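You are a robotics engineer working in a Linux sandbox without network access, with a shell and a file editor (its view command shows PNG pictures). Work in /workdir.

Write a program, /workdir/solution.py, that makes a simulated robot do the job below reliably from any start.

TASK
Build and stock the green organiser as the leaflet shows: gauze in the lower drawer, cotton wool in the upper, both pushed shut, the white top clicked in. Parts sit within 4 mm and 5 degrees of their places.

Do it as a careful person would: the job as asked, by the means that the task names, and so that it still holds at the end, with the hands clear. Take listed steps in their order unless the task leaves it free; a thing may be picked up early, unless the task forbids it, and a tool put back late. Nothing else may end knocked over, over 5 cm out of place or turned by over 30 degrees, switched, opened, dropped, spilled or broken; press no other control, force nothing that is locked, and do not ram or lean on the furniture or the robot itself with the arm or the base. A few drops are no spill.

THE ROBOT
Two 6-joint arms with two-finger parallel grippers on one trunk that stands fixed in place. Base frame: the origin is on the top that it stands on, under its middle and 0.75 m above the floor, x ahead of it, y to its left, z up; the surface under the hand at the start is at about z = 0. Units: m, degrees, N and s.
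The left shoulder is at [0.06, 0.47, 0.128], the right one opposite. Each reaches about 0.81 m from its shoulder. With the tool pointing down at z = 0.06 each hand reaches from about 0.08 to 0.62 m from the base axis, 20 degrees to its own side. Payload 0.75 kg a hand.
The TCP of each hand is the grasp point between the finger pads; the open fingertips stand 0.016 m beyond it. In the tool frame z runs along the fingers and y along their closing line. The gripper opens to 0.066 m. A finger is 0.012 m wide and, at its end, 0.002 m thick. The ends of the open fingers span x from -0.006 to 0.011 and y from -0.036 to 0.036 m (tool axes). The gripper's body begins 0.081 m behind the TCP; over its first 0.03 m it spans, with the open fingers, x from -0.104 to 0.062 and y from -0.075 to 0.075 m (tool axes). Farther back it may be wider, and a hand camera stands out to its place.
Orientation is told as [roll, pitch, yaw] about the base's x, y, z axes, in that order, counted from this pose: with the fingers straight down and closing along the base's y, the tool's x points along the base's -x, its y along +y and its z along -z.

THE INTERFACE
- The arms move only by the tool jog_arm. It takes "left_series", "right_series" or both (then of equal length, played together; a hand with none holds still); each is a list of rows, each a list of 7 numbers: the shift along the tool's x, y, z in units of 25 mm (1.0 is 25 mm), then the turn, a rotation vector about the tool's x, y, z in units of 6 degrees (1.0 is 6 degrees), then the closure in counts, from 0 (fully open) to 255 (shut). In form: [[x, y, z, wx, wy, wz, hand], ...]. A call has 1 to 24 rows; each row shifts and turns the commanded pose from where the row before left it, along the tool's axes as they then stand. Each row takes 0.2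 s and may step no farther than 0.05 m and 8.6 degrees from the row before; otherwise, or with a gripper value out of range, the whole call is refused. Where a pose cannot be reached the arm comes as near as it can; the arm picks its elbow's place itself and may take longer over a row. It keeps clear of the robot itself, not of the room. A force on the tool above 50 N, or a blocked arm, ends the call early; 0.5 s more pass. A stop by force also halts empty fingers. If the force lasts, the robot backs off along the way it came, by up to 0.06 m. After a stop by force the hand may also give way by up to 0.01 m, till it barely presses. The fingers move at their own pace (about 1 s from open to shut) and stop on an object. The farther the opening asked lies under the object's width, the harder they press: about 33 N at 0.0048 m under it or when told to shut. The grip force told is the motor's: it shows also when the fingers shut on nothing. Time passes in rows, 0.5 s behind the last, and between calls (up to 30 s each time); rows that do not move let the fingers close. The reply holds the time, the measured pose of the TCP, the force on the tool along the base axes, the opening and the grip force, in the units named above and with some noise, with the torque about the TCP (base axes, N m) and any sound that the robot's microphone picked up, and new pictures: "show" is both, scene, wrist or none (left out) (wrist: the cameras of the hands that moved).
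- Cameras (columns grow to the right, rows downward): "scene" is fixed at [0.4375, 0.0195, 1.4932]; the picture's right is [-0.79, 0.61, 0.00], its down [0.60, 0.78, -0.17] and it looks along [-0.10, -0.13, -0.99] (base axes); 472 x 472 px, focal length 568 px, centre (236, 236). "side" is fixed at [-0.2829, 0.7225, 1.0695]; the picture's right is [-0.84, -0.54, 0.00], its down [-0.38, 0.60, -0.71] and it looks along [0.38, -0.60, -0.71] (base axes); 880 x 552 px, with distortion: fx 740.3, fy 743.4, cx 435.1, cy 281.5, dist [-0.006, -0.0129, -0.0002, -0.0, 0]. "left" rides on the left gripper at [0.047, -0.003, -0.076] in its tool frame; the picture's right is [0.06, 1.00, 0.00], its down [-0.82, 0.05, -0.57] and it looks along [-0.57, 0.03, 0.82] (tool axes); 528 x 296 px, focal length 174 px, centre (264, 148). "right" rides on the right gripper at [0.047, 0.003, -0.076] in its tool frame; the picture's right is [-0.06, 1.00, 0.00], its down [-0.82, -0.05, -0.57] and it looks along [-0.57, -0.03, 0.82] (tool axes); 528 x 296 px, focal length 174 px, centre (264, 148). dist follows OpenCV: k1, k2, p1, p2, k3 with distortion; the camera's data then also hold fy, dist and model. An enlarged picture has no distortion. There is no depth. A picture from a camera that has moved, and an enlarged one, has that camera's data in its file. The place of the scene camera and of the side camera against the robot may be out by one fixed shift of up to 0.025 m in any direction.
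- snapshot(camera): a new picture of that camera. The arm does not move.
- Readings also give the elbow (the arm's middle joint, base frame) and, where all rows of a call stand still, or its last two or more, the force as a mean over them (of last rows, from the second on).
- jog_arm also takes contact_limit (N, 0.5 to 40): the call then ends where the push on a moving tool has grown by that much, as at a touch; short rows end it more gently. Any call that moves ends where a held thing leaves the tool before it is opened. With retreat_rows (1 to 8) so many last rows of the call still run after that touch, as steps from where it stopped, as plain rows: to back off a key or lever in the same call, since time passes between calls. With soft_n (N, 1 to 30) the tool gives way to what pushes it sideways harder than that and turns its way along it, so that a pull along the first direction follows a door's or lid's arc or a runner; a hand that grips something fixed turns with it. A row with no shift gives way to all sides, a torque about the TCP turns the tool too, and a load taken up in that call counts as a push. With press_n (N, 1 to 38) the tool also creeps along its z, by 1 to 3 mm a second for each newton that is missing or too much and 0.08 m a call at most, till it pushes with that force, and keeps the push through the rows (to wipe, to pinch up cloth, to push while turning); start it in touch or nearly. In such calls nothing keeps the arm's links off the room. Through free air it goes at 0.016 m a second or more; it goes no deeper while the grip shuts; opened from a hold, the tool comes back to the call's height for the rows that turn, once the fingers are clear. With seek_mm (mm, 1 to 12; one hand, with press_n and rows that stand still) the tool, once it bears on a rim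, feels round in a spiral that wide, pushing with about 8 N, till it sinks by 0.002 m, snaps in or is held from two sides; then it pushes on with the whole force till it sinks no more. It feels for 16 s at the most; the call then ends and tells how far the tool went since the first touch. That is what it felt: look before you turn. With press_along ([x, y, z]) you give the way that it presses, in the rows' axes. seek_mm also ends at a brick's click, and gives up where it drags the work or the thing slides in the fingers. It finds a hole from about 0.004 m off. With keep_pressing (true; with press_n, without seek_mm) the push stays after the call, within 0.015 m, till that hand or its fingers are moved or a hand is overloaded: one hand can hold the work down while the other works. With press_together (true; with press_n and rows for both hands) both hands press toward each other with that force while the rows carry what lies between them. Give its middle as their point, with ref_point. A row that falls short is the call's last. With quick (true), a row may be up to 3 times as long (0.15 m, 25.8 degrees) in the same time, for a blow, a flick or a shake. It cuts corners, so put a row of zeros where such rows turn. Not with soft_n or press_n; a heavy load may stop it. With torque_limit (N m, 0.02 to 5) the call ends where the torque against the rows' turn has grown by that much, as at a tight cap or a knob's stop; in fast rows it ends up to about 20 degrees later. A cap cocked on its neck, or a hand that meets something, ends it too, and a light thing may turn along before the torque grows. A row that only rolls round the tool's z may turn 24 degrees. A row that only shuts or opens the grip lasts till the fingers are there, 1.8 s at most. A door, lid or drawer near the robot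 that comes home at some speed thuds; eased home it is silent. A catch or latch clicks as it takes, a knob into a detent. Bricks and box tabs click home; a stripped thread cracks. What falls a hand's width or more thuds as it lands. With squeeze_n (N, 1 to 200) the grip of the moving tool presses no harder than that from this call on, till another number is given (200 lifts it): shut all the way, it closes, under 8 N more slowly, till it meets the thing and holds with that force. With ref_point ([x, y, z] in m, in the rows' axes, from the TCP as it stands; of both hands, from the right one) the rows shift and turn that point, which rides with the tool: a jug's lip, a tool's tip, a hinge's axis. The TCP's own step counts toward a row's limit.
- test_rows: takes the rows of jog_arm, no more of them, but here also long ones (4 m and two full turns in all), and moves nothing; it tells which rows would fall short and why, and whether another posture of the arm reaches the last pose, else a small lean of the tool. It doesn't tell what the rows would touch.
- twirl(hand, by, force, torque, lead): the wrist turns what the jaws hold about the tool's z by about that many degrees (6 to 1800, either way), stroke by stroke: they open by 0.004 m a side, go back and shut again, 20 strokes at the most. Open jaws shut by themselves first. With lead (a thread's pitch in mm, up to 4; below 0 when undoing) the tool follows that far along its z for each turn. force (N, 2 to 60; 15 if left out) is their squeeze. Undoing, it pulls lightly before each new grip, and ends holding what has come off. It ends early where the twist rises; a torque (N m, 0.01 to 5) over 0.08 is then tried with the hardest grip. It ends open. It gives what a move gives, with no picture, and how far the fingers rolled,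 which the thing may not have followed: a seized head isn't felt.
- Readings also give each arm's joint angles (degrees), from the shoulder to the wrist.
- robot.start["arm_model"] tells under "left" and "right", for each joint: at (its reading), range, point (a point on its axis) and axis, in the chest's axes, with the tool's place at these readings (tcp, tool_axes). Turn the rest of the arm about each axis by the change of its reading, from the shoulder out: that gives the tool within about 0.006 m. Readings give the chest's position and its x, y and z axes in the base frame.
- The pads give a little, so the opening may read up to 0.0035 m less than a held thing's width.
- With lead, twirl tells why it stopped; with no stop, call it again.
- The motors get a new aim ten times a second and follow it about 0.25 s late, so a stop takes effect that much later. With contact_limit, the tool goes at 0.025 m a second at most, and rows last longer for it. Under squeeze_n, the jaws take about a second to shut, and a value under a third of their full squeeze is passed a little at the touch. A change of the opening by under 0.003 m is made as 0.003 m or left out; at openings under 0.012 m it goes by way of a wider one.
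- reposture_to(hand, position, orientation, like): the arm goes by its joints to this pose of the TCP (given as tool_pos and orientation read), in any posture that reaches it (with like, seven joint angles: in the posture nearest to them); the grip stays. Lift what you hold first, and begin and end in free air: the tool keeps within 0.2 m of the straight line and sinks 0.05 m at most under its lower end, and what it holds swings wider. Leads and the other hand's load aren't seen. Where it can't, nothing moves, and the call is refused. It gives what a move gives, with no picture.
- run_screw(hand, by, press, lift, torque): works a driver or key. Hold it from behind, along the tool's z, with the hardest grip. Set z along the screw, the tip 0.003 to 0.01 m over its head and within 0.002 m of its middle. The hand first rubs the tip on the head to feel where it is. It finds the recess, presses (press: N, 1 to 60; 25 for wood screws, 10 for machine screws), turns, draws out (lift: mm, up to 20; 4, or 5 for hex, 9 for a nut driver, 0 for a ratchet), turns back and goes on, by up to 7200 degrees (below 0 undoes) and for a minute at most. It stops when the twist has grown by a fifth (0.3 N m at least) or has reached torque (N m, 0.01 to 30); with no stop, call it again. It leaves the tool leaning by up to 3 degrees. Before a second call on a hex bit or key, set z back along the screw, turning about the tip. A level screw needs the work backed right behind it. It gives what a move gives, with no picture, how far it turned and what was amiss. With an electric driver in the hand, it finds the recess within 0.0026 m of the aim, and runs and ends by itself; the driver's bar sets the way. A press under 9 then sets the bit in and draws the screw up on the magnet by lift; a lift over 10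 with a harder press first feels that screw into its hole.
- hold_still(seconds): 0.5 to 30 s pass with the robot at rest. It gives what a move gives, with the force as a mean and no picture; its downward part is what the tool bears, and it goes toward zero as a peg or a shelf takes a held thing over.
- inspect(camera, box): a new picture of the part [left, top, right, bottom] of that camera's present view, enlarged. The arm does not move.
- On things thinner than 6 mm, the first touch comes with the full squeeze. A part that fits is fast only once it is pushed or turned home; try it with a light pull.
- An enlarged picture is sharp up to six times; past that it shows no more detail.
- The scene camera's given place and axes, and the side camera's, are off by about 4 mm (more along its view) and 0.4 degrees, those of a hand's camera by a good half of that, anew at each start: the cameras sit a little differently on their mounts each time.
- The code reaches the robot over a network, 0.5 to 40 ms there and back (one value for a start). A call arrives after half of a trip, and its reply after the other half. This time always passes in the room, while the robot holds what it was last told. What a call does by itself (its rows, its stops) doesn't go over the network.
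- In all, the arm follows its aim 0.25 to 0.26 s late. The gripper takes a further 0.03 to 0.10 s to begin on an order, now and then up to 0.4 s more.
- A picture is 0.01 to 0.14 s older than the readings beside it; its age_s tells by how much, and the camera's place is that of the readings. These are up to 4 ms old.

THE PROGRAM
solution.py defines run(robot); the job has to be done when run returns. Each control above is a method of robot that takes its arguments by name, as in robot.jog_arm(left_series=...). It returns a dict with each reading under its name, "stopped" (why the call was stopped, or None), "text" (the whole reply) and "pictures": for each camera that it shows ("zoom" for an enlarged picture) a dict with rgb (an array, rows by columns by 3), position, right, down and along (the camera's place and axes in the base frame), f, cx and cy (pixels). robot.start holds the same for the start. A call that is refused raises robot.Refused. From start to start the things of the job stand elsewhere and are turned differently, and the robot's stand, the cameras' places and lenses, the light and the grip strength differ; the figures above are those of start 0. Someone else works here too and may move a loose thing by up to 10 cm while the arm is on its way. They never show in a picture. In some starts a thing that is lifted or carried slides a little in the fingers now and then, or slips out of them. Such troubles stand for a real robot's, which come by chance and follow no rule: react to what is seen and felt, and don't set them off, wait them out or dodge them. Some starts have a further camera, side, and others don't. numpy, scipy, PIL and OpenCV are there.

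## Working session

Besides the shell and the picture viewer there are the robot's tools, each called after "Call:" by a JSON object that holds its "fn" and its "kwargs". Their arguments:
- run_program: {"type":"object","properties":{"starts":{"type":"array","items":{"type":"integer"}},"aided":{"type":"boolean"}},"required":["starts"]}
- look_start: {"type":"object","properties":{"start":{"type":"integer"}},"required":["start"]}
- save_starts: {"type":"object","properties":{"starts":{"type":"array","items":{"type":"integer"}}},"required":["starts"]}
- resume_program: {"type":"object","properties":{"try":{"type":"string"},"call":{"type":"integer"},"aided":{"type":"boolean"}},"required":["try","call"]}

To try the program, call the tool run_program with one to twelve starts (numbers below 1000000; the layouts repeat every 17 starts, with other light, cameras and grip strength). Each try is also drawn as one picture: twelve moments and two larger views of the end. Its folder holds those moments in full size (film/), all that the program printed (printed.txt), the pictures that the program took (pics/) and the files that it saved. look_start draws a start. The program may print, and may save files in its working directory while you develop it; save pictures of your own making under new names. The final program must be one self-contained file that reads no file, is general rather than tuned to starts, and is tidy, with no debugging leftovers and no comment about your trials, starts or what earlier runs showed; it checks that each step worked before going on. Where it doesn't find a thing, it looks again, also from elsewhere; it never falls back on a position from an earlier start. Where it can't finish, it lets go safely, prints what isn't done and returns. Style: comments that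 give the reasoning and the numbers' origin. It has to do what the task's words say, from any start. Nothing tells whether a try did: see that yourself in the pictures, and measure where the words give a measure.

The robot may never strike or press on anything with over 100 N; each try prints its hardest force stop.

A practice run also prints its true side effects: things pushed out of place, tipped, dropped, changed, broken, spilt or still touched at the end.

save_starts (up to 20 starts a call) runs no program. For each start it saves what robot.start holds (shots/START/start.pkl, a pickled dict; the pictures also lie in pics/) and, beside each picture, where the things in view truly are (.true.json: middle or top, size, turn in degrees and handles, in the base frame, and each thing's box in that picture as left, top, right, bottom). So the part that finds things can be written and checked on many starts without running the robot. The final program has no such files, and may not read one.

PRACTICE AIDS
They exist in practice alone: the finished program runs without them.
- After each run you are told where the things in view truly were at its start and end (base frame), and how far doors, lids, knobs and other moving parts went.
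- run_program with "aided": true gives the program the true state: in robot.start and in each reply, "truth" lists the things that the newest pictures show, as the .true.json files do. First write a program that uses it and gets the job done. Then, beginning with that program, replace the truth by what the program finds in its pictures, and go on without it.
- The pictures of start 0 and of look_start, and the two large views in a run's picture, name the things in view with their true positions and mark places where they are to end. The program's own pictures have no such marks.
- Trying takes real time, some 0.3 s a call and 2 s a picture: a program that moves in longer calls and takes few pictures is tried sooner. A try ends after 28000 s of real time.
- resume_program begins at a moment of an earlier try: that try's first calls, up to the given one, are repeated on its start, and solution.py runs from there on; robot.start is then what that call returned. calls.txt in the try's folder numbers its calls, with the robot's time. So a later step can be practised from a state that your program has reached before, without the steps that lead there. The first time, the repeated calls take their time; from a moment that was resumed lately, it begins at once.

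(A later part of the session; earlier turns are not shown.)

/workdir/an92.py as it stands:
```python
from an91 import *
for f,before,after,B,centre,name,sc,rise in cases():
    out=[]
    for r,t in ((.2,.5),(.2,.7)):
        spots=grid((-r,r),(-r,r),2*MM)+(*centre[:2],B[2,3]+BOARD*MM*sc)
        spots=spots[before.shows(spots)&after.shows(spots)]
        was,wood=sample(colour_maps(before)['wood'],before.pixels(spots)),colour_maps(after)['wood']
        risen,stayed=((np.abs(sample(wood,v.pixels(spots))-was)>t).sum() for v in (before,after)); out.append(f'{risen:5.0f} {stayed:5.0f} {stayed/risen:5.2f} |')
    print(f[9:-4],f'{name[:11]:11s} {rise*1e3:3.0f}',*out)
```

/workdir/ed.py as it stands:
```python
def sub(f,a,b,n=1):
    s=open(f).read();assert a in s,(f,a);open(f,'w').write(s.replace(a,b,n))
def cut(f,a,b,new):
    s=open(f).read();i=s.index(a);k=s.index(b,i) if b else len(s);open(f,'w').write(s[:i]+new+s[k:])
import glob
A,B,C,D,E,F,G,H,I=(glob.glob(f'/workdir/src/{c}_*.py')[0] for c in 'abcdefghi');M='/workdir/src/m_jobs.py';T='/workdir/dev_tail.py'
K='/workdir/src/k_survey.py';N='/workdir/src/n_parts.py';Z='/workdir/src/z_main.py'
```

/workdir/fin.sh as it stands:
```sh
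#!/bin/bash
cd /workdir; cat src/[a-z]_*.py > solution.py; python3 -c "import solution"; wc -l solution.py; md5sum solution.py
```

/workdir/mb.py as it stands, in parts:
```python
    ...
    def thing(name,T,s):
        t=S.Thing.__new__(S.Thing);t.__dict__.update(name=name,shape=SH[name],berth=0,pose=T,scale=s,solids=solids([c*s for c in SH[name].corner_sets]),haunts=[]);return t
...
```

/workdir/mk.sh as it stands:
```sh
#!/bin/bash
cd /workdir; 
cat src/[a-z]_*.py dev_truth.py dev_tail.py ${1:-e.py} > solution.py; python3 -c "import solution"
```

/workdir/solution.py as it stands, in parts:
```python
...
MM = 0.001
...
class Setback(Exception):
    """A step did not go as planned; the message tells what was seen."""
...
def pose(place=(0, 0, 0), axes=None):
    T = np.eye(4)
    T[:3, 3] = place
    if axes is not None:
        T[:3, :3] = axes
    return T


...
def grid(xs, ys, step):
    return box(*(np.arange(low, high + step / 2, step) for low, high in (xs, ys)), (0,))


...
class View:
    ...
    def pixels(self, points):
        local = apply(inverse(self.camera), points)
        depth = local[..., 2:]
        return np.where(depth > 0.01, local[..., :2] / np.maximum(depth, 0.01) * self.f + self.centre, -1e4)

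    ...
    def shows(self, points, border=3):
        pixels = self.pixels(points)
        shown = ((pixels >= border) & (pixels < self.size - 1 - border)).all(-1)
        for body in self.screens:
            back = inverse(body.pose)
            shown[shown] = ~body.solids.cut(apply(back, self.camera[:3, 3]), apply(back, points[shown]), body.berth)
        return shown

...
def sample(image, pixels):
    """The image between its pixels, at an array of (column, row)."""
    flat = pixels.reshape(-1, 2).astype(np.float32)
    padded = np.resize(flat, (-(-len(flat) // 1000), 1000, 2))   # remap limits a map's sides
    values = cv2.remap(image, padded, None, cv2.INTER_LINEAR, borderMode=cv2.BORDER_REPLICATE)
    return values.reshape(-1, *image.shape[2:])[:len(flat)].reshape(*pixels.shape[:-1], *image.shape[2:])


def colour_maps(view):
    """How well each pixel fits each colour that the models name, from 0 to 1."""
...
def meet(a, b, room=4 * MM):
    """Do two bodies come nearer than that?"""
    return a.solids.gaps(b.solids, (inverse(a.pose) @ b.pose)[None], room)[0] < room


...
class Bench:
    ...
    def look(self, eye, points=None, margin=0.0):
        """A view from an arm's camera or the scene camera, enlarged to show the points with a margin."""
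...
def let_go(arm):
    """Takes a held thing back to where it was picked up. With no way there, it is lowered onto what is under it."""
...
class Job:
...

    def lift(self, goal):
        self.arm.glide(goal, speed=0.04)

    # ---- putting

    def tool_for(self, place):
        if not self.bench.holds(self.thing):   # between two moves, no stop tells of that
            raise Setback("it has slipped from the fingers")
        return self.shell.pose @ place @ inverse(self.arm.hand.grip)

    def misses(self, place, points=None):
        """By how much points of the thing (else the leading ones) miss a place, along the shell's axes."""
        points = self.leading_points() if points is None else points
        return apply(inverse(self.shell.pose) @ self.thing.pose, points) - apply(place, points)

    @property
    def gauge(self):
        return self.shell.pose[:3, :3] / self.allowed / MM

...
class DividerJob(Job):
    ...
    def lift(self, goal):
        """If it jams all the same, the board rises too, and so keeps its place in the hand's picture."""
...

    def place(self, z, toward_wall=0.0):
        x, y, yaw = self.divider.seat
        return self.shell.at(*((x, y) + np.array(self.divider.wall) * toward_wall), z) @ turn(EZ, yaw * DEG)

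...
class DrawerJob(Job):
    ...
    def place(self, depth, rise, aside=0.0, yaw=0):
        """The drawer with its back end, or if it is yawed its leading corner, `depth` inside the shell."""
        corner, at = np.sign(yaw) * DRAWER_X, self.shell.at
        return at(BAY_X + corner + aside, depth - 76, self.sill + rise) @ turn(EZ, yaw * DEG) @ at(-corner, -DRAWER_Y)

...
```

View /workdir/runs/047_start159/film.png

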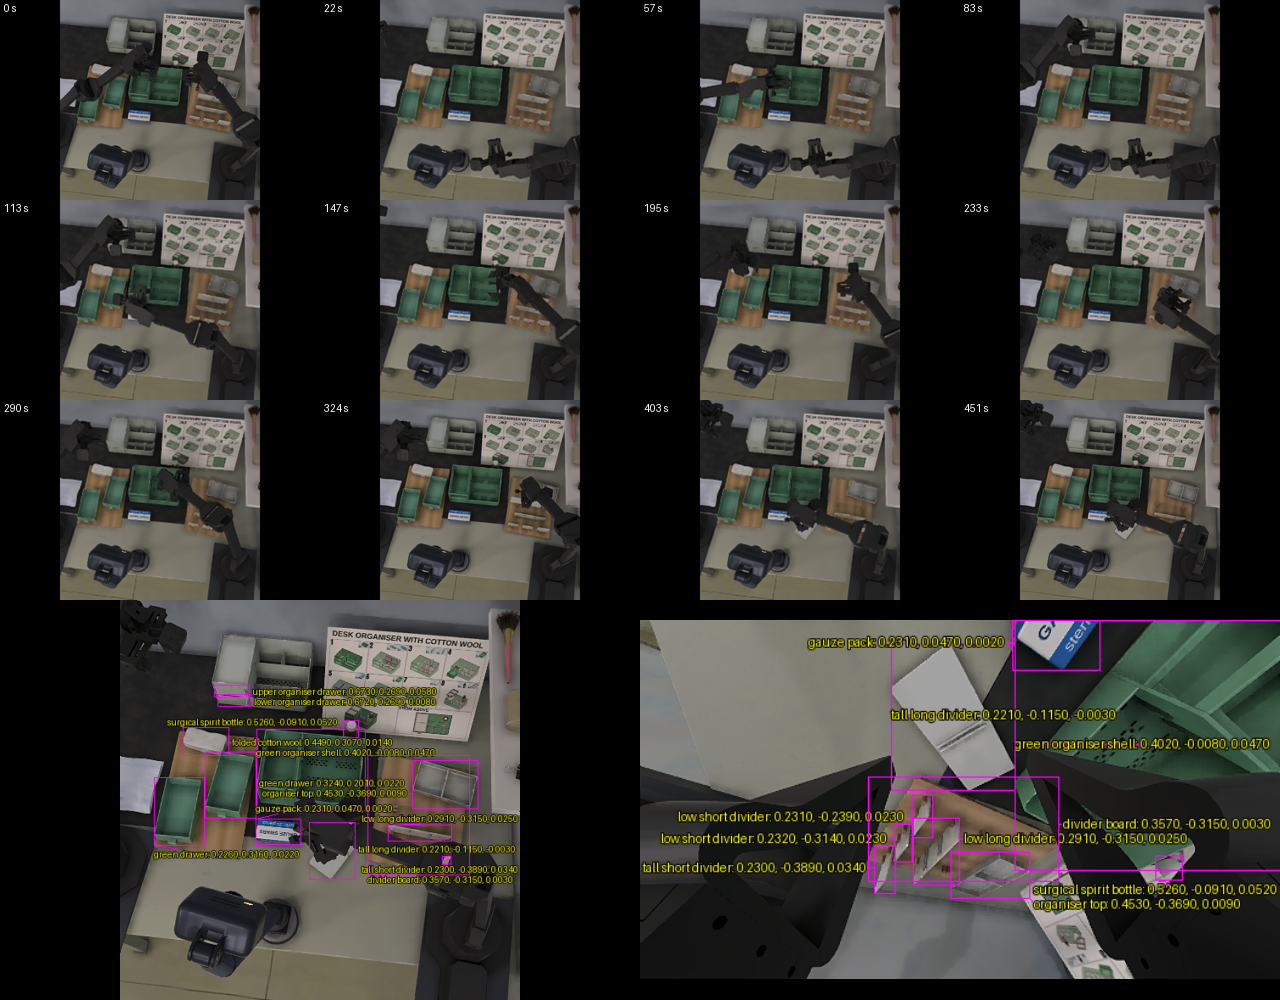

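```bash
cd /workdir && PYTHONPATH=. python3 - <<'EOF'
from ed import *
cut(N,"    def lift(self, goal):","    def place(self, z, toward_wall=0.0):",'''    def lift(self, goal):
        """If it jams all the same, the board rises too, and so keeps its place in the hand's picture."""
        bench, arm = self.bench, self.arm
        if not meet(bench.boards[0], self.thing):
            return super().lift(goal)
        spots, before = self.thing.pose[:3, 3] + grid((-0.2, 0.2), (-0.2, 0.2), 2 * MM), bench.look(arm)
        spots = spots[before.shows(spots)]
        super().lift(goal)
        after = bench.look(arm)
        spots = spots[after.shows(spots)]
        was, now = sample(colour_maps(before)["wood"], before.pixels(spots)), colour_maps(after)["wood"]
        moved_in_picture, moved_on_table = ((abs(sample(now, view.pixels(spots)) - was) > 0.6).sum() for view in (before, after))
        # A hanging board sags, which moves it in the picture too; and a few spots along its edge always differ.
        if moved_on_table > 0.45 * moved_in_picture + 20:
            let_go(arm)
            raise Setback("its board has risen with it")

''')
sub(N,"""        if not meet(bench.boards[0], self.thing):
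            return super().lift(goal)
        spots, before = self.thing.pose[:3, 3] + grid((-0.2, 0.2), (-0.2, 0.2), 2 * MM), bench.look(arm)
""","""        racked, before = meet(bench.boards[0], self.thing), bench.look(arm)
        spots = self.thing.pose[:3, 3] + grid((-0.2, 0.2), (-0.2, 0.2), 2 * MM)
""")
sub(N,"        if moved_on_table >","        if racked and moved_on_table >")
sub(D,"(-(-len(flat) // 1000), 1000, 2)","(len(flat) // 1000 + 1, 1000, 2)")
EOF
./mk.sh e47.py; awk 'length>130' src/*.py; python3 -c "
from solution import *
print(sample(np.zeros((5,5),'f4'),np.zeros((0,2))).shape, sample(np.zeros((5,5,3),'f4'),np.zeros((0,2))).shape, sample(np.ones((5,5,3),'f4'),np.zeros((1000,2))).shape)"
for r in 034_start211 039_start233; do echo == $r; grep -E '^[a-zA-Z]|VERDICT|examine.*divider' runs/$r/printed.txt | cut -c1-170 | head -12; done; cat ends44.txt | head -2; cat chk.py | head -20
```

```text
(0,) (0, 3) (1000, 3)
== 034_start211
[ 253s c56] examine dividers' board True at [ 36.4  -34.2    3.95] err  14.8s
[ 412s c95] examine tall long divider True at [ 31.19 -29.89   3.83] err [-45.  39.   8.] 3.9s
tall long divider: the right arm was stopped in row 5 (right hand): the held thing left the tool; the commanded pose is now the measured one
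[ 463s c114] examine tall long divider True at [ 31.69 -29.96   4.75] err [-45.  38.  -1.] 12.7s
lower drawer: the shell has moved
top: the left arm was stopped in row 6 (left hand): the held thing left the tool; the commanded pose is now the measured one
The organiser is built and stocked.
[3379s c892] VERDICT tld(0,-1,1;0) lld(0,-1,1;0) lsd(0,-1,1;0) lsd(0,0,1;0) tsd(0,0,1;0) gd(0,-1,1;0) gd(1,-1,1;0) gau(-1,-3,2;0) fol(0,0,1;0) spi(-1,0,1) ot(0,-1,1;0)
== 039_start233
[ 325s c53] examine dividers' board True at [ 35.2  -37.4    3.96] err  18.1s
[ 589s c103] examine tall long divider True at [ 32.63 -33.28   3.87] err [-16.  41.   1.] 4.3s
tall short divider: the right arm was stopped in row 3 (right hand): the held thing left the tool; the commanded pose is now the measured one
[1048s c320] examine tall short divider True at [ 20.38 -42.64   3.44] err [-19.   4.  -1.] 5.3s
The organiser is built and stocked.
[2100s c744] VERDICT tld(0,1,1;0) lld(-1,0,1;0) lsd(-1,1,1;0) lsd(-1,0,1;0) tsd(0,0,1;-1) gd(0,-1,1;0) gd(0,1,1;0) gau(-1,0,2;0) fol(-1,4,2;0) spi(0,0,1) ot(0,0,1;0)
255 372 -90 51 -83|396 -132 36 -83|354 -138 25 -83|424 -130 33 6|325 -116 23 -172|331 -166 23 8|429 -168 59 0|355 -15 68 -83|355 -17 23 -83|361 -15 16 -82|365 -14 63 -83|363 -15 103 97
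256 396 -67 49 -90|415 -112 35 -90|373 -113 24 -90|444 -113 32 0|346 -88 22 179|346 -137 22 -1|443 -153 57 0|389 8 67 -90|389 9 21 -90|395 10 14 -90|402 9 62 -91|397 8 101 -90
"""chk.py file: true end states against the parts' places (mm along the shell's axes; degrees)"""
exec(open('dev.py').read())
sizes={}
for f in glob.glob('shots/*/pics/000_scene.true.json'):
    j=json.load(open(f))
    for t in (j if isinstance(j,list) else j['things']):
        if 'shell' in t['name']: sizes[int(f.split('/')[1])%17]=t['size'][0]/0.24
D={d.name:d for d in DIVIDERS}
P=[(n,D[m].shape,(*D[m].seat[:2],FLOOR)) for n,m in(('tl','tall long divider'),('ll','low long divider'),('ts','tall short divider'),('ls','left short divider'),('rs','right short divider'))]
P+=[('bot',BOTTLE,((TRAY_X+PLATE+TRAY_RIGHT)/2,BACK_ROW,FLOOR))]+[(n,DRAWER,(BAY_X,SHUT_Y+DRAWER.middle[1]/MM,z)) for n,z in(('ud',RAIL),('ld',FLOOR))]
P+=[('gau',GAUZE,(BAY_X,SHUT_Y,FLOOR+1.8)),('cot',COTTON,(BAY_X,SHUT_Y,RAIL+1.8)),('top',TOP,(BAY_X,0,LEDGE))]
for l in open(sys.argv[1]):
    n,l=l.split(' ',1);s,*R=[np.array(x.split(),float) for x in l.split('|')];sc=sizes[int(n)%17]
    W=level(s[0],s[1],s[2]-SHELL.middle[2]/MM*sc,s[3]*DEG);out=[];A=[]
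    for (name,shape,h),r in zip(P,R):
        e=apply(inverse(W),r[:3])-(np.array(h)+EZ*shape.middle[2]/MM)*sc;out.append(f'{name} {norm(e):.1f}')
        if name!='bot': A.append(abs((r[3]-s[3]+45)%90-45))
    print(n,*out,'| worst turn',max(A))
```

Call:
{"fn": "run_program", "kwargs": {"starts": [211,255], "aided": true}}

```text
start 211: the program ran to its end; ended at 794 s after 460 calls; force stops 0; side effects: none; picture: runs/048_start211/film.png
truly, at the start (base frame, m): green organiser shell middle [0.41, -0.037, 0.048], turned -95.0 degrees; tall long divider middle [0.362, -0.339, 0.039], turned -91.0 degrees; low long divider middle [0.305, -0.338, 0.027], turned -91.0 degrees; tall short divider middle [0.247, -0.407, 0.036], turned -91.0 degrees; low short divider middle [0.249, -0.265, 0.026], turned -91.0 degrees; low short divider middle [0.248, -0.335, 0.026], turned -91.0 degrees; surgical spirit bottle middle [0.129, -0.292, 0.054], turned -48.0 degrees; green drawer middle [0.327, 0.305, 0.025], turned -92.0 degrees; green drawer middle [0.268, 0.186, 0.025], turned -94.0 degrees; gauze pack middle [0.245, -0.025, 0.007], turned 21.0 degrees; folded cotton wool middle [0.52, 0.297, 0.016], turned 140.0 degrees; organiser top middle [0.464, -0.438, 0.013], turned -172.0 degrees; binder clip middle [0.28, -0.471, 0.394], turned -10.0 degrees; binder clip jaw middle [0.278, -0.478, 0.403], turned to -0.0 degrees (shut 0.0, open 40.0); white plastic pouch middle [0.318, 0.459, 0.002]; clear tape middle [0.318, 0.393, 0.005]
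truly, at the end (base frame, m): green organiser shell middle [0.408, -0.037, 0.048], turned -96.0 degrees; tall long divider middle [0.422, -0.085, 0.033], turned -96.0 degrees; low long divider middle [0.379, -0.08, 0.022], turned 84.0 degrees; tall short divider middle [0.451, -0.088, 0.03], turned -6.0 degrees; low short divider middle [0.354, -0.052, 0.02], turned -5.0 degrees; low short divider middle [0.35, -0.103, 0.02], turned 174.0 degrees; surgical spirit bottle middle [0.129, -0.292, 0.054], turned -48.0 degrees; green drawer middle [0.327, 0.305, 0.025], turned -92.0 degrees; green drawer middle [0.268, 0.186, 0.025], turned -94.0 degrees; gauze pack middle [0.245, -0.025, 0.007], turned 21.0 degrees; folded cotton wool middle [0.52, 0.297, 0.016], turned 140.0 degrees; organiser top middle [0.423, -0.435, 0.013], turned -171.0 degrees; white plastic pouch middle [0.318, 0.459, 0.002]; clear tape middle [0.318, 0.393, 0.005]; drawer board middle [0.346, 0.243, 0.0], turned -94.0 degrees; upper organiser drawer middle [0.684, 0.208, 0.06], slid to 0.0 (shut 0.0, open 0.123)
truly, parts that move: binder clip jaw turns from 0 (shut) to 40 (open) degrees: -0 at the start, -0 to -0 on the way, -0 at the end; upper organiser drawer slides from 0 (shut) to 123 (open) mm: 0 at the start, 0 to 0 on the way, 0 at the end; lower organiser drawer slides from 0 (shut) to 123 (open) mm: 1.4 at the start, 1.4 to 1.4 on the way, 1.4 at the end

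start 255: the program ran to its end; ended at 997 s after 489 calls; force stops 0; side effects: none; picture: runs/048_start255/film.png
truly, at the start (base frame, m): green organiser shell middle [0.368, -0.09, 0.051], turned -82.0 degrees; tall long divider middle [0.323, -0.381, 0.042], turned -86.0 degrees; low long divider middle [0.268, -0.384, 0.03], turned -86.0 degrees; tall short divider middle [0.217, -0.455, 0.039], turned -86.0 degrees; low short divider middle [0.208, -0.317, 0.029], turned -86.0 degrees; low short divider middle [0.212, -0.386, 0.029], turned -86.0 degrees; surgical spirit bottle middle [0.205, -0.08, 0.056], turned 8.0 degrees; green drawer middle [0.243, 0.243, 0.029], turned -90.0 degrees; green drawer middle [0.167, 0.086, 0.029], turned -158.0 degrees; gauze pack middle [0.463, 0.121, 0.019], turned -155.0 degrees; folded cotton wool middle [0.453, 0.276, 0.021], turned 165.0 degrees; organiser top middle [0.433, -0.492, 0.016], turned -6.0 degrees; divider board middle [0.328, -0.38, 0.01], turned -86.0 degrees; organiser leaflet middle [0.608, -0.296, 0.134], turned -92.0 degrees; binder clip middle [0.243, -0.538, 0.398], turned -9.0 degrees; drawer board middle [0.317, 0.181, 0.004], turned -90.0 degrees
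truly, at the end (base frame, m): green organiser shell middle [0.419, -0.122, 0.051], turned -84.0 degrees; tall long divider middle [0.443, -0.164, 0.036], turned -84.0 degrees; low long divider middle [0.401, -0.17, 0.025], turned -84.0 degrees; tall short divider middle [0.471, -0.162, 0.033], turned 6.0 degrees; low short divider middle [0.372, -0.148, 0.023], turned -174.0 degrees; low short divider middle [0.377, -0.197, 0.023], turned 6.0 degrees; surgical spirit bottle middle [0.205, -0.08, 0.056], turned 8.0 degrees; green drawer middle [0.243, 0.243, 0.029], turned -90.0 degrees; green drawer middle [0.167, 0.086, 0.029], turned -158.0 degrees; gauze pack middle [0.463, 0.121, 0.019], turned -155.0 degrees; folded cotton wool middle [0.453, 0.276, 0.021], turned 165.0 degrees; organiser top middle [0.427, -0.525, 0.014], turned 2.0 degrees; organiser leaflet middle [0.608, -0.296, 0.134], turned -92.0 degrees; drawer board middle [0.317, 0.181, 0.004], turned -90.0 degrees; divider board middle [0.322, -0.381, 0.01], turned -87.0 degrees; clear tape middle [0.279, 0.326, 0.009]
truly, parts that move: upper organiser drawer slides from 0 (shut) to 122 (open) mm: -0 at the start, -0 to -0 on the way, -0 at the end; lower organiser drawer slides from 0 (shut) to 122 (open) mm: 1.4 at the start, 1.4 to 1.4 on the way, 1.4 at the end
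```

```bash
cd /workdir && for s in 211 255; do echo == $s; grep -E 'LIFT|SETBACK|DONE|CRASH|STOP|SOUND|VERDICT|^[a-z]' runs/048_start$s/printed.txt | sed "s/('divider board', //g; s/ at \[.*//" | cut -c1-170 | head -30; done; python3 an92.py | tail -16; ./fin.sh
```

```text
== 211
[ 396s c102] do DONE ShiftRack tall long divider  63.2s
[ 424s c116] LIFT tall long divider [0] [[[0.328, -0.334, 0.007], -91.0, 0, [-0.004, 0.018])], [[0.328, -0.334, 0.007], -91.0, 0, [-0.004, 0.018])]]
[ 506s c154] do DONE DividerJob tall long divider [0.41 0.34 0.6 ] 190.7s
[ 555s c172] LIFT low long divider [6] [[[0.327, -0.335, 0.007], -91.0, 0, [-0.004, 0.018])], [[0.326, -0.337, 0.018], -91.0, 7, [-0.007, 0.043])]]
[ 555s c172] SETBACK its board has risen with it
[ 602s c192] LIFT low long divider [0] [[[0.325, -0.336, 0.007], -90.0, 0, [-0.004, 0.018])], [[0.325, -0.336, 0.007], -90.0, 0, [-0.004, 0.018])]]
[ 727s c248] do DONE DividerJob low long divider [0.55 0.32 0.1 ] 172.4s
[ 763s c268] LIFT left short divider [0] [[[0.325, -0.336, 0.007], -90.0, 0, [-0.004, 0.018])], [[0.325, -0.336, 0.007], -90.0, 0, [-0.004, 0.018])]]
[ 859s c308] do DONE DividerJob left short divider [0.23 0.32 1.49] 131.4s
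[ 901s c330] SETBACK the fingers did not shut on the right short divider alone
[ 954s c348] LIFT right short divider [0] [[[0.325, -0.336, 0.007], -90.0, 0, [-0.004, 0.018])], [[0.325, -0.336, 0.007], -90.0, 0, [-0.004, 0.018])]]
[1041s c385] do DONE DividerJob right short divider [0.27 1.37 0.36] 140.2s
[1077s c401] LIFT tall short divider [0] [[[0.325, -0.336, 0.007], -90.0, 0, [-0.004, 0.018])], [[0.325, -0.336, 0.007], -90.0, 0, [-0.004, 0.018])]]
[1167s c443] do DONE DividerJob tall short divider [0.5  0.53 0.4 ] 125.3s
[1178s c447] VERDICT tld(0,-1,1;0) lld(-1,0,1;0) lsd(0,-1,1;1) lsd(0,0,1;0) tsd(0,-1,1;0) gd(-129,-155,6;2) gd(-129,-155,-41;2) gau(83,-162,-4;27) fol(-266,78,-52;-34 T9)
== 255
[ 669s c148] LIFT tall long divider [0] [[[0.328, -0.38, 0.01], -86.0, 0, [0.0, 0.021])], [[0.328, -0.38, 0.01], -86.0, 0, [0.0, 0.021])]]
[ 756s c183] do DONE DividerJob tall long divider [0.1  0.39 0.98] 116.0s
[ 805s c203] LIFT low long divider [6] [[[0.326, -0.38, 0.01], -86.0, 0, [0.0, 0.021])], [[0.326, -0.381, 0.037], -87.0, 1, [0.024, 0.05])]]
[ 805s c203] SETBACK its board has risen with it
[ 830s c217] LIFT low long divider [0] [[[0.326, -0.38, 0.01], -86.0, 0, [0.0, 0.021])], [[0.327, -0.38, 0.01], -87.0, 0, [0.0, 0.021])]]
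[ 909s c261] do DONE DividerJob low long divider [0.43 0.48 0.63] 103.7s
[ 949s c284] LIFT left short divider [0] [[[0.326, -0.38, 0.01], -87.0, 0, [0.0, 0.021])], [[0.327, -0.38, 0.01], -87.0, 0, [0.0, 0.021])]]
[1067s c331] do DONE DividerJob left short divider [0.61 1.99 0.53] 158.3s
[1110s c351] LIFT right short divider [6] [[[0.326, -0.38, 0.01], -87.0, 0, [0.0, 0.021])], [[0.325, -0.379, 0.036], -87.0, 0, [0.024, 0.047])]]
[1110s c351] SETBACK its board has risen with it
[1188s c383] LIFT right short divider [0] [[[0.323, -0.381, 0.01], -87.0, 0, [0.0, 0.021])], [[0.323, -0.381, 0.01], -87.0, 0, [0.0, 0.021])]]
[1251s c414] do DONE DividerJob right short divider [0.71 0.3  0.4 ] 140.9s
[1297s c434] LIFT tall short divider [0] [[[0.323, -0.381, 0.01], -87.0, 0, [0.0, 0.021])], [[0.322, -0.381, 0.01], -87.0, 0, [0.0, 0.021])]]
[1373s c470] do DONE DividerJob tall short divider [0.91 1.43 0.45] 121.6s
[1383s c474] VERDICT tld(-1,0,1;0) lld(1,1,1;0) lsd(1,0,1;0) lsd(0,0,1;0) tsd(0,0,1;0) gd(-157,-221,7;16) gd(-157,-221,-38;16) gau(-161,70,5;19) fol(-316,77,-40;-21) spi(
start272/l276 right short   0   260     6  0.02 |   245     3  0.01 |
start272/l329 tall short   20   103   219  2.13 |    74   183  2.47 |
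start272/l348 tall short    0  1297     7  0.01 |  1255     1  0.00 |
start211/l116 tall long d   0  1289    41  0.03 |  1155     7  0.01 |
start211/l172 low long di  11   273   179  0.66 |   234   146  0.62 |
start211/l192 low long di   0   535     9  0.02 |   498     5  0.01 |
start211/l268 left short    0   197     7  0.04 |   172     4  0.02 |
start211/l348 right short   0   455     4  0.01 |   441     2  0.00 |
start211/l401 tall short    0   416     2  0.00 |   406     1  0.00 |
start255/l148 tall long d   0  1296    38  0.03 |  1242    30  0.02 |
start255/l203 low long di  27    13   142 10.92 |    11   138 12.55 |
start255/l217 low long di   0   629    15  0.02 |   592     7  0.01 |
start255/l284 left short    0   101    25  0.25 |    93    14  0.15 |
start255/l351 right short  26     0    99   inf |     0    91   inf |
start255/l383 right short   0   353     5  0.01 |   321     4  0.01 |
start255/l434 tall short    0  1045    27  0.03 |  1004    11  0.01 |
2642 solution.py
72447dde8cf6741a2b287109d25553e2  solution.py/workdir/an92.py:8: RuntimeWarning: divide by zero encountered in scalar divide
  risen,stayed=((np.abs(sample(wood,v.pixels(spots))-was)>t).sum() for v in (before,after)); out.append(f'{risen:5.0f} {stayed:5.0f} {stayed/risen:5.2f} |')
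```

```bash
cd /workdir && grep -E 'get_bearings|examine shell|^[A-Za-z]' runs/048_start255/printed.txt | cut -c1-200 | head; awk 'length>130' solution.py | wc -l; python3 -m pyflakes solution.py 2>&1 | head -3; grep -c -E 'pickle|open\(|truth' solution.py; cp solution.py /tmp/solution_049.py
```

```text
[ 503s c105] get_bearings shell err [39.21 37.89 -1.95 -0.16  0.13 -2.12] 1.021/1.021 room [-6.66  5.36 -0.52] [array([-0.3,  0.2,  0.2,  1.2,  0.8,  0.8]), array([-0. , -0.3,  0.6,  0.7, -0.6, -0.9])
0
python3.13: No module named pyflakes
0
```

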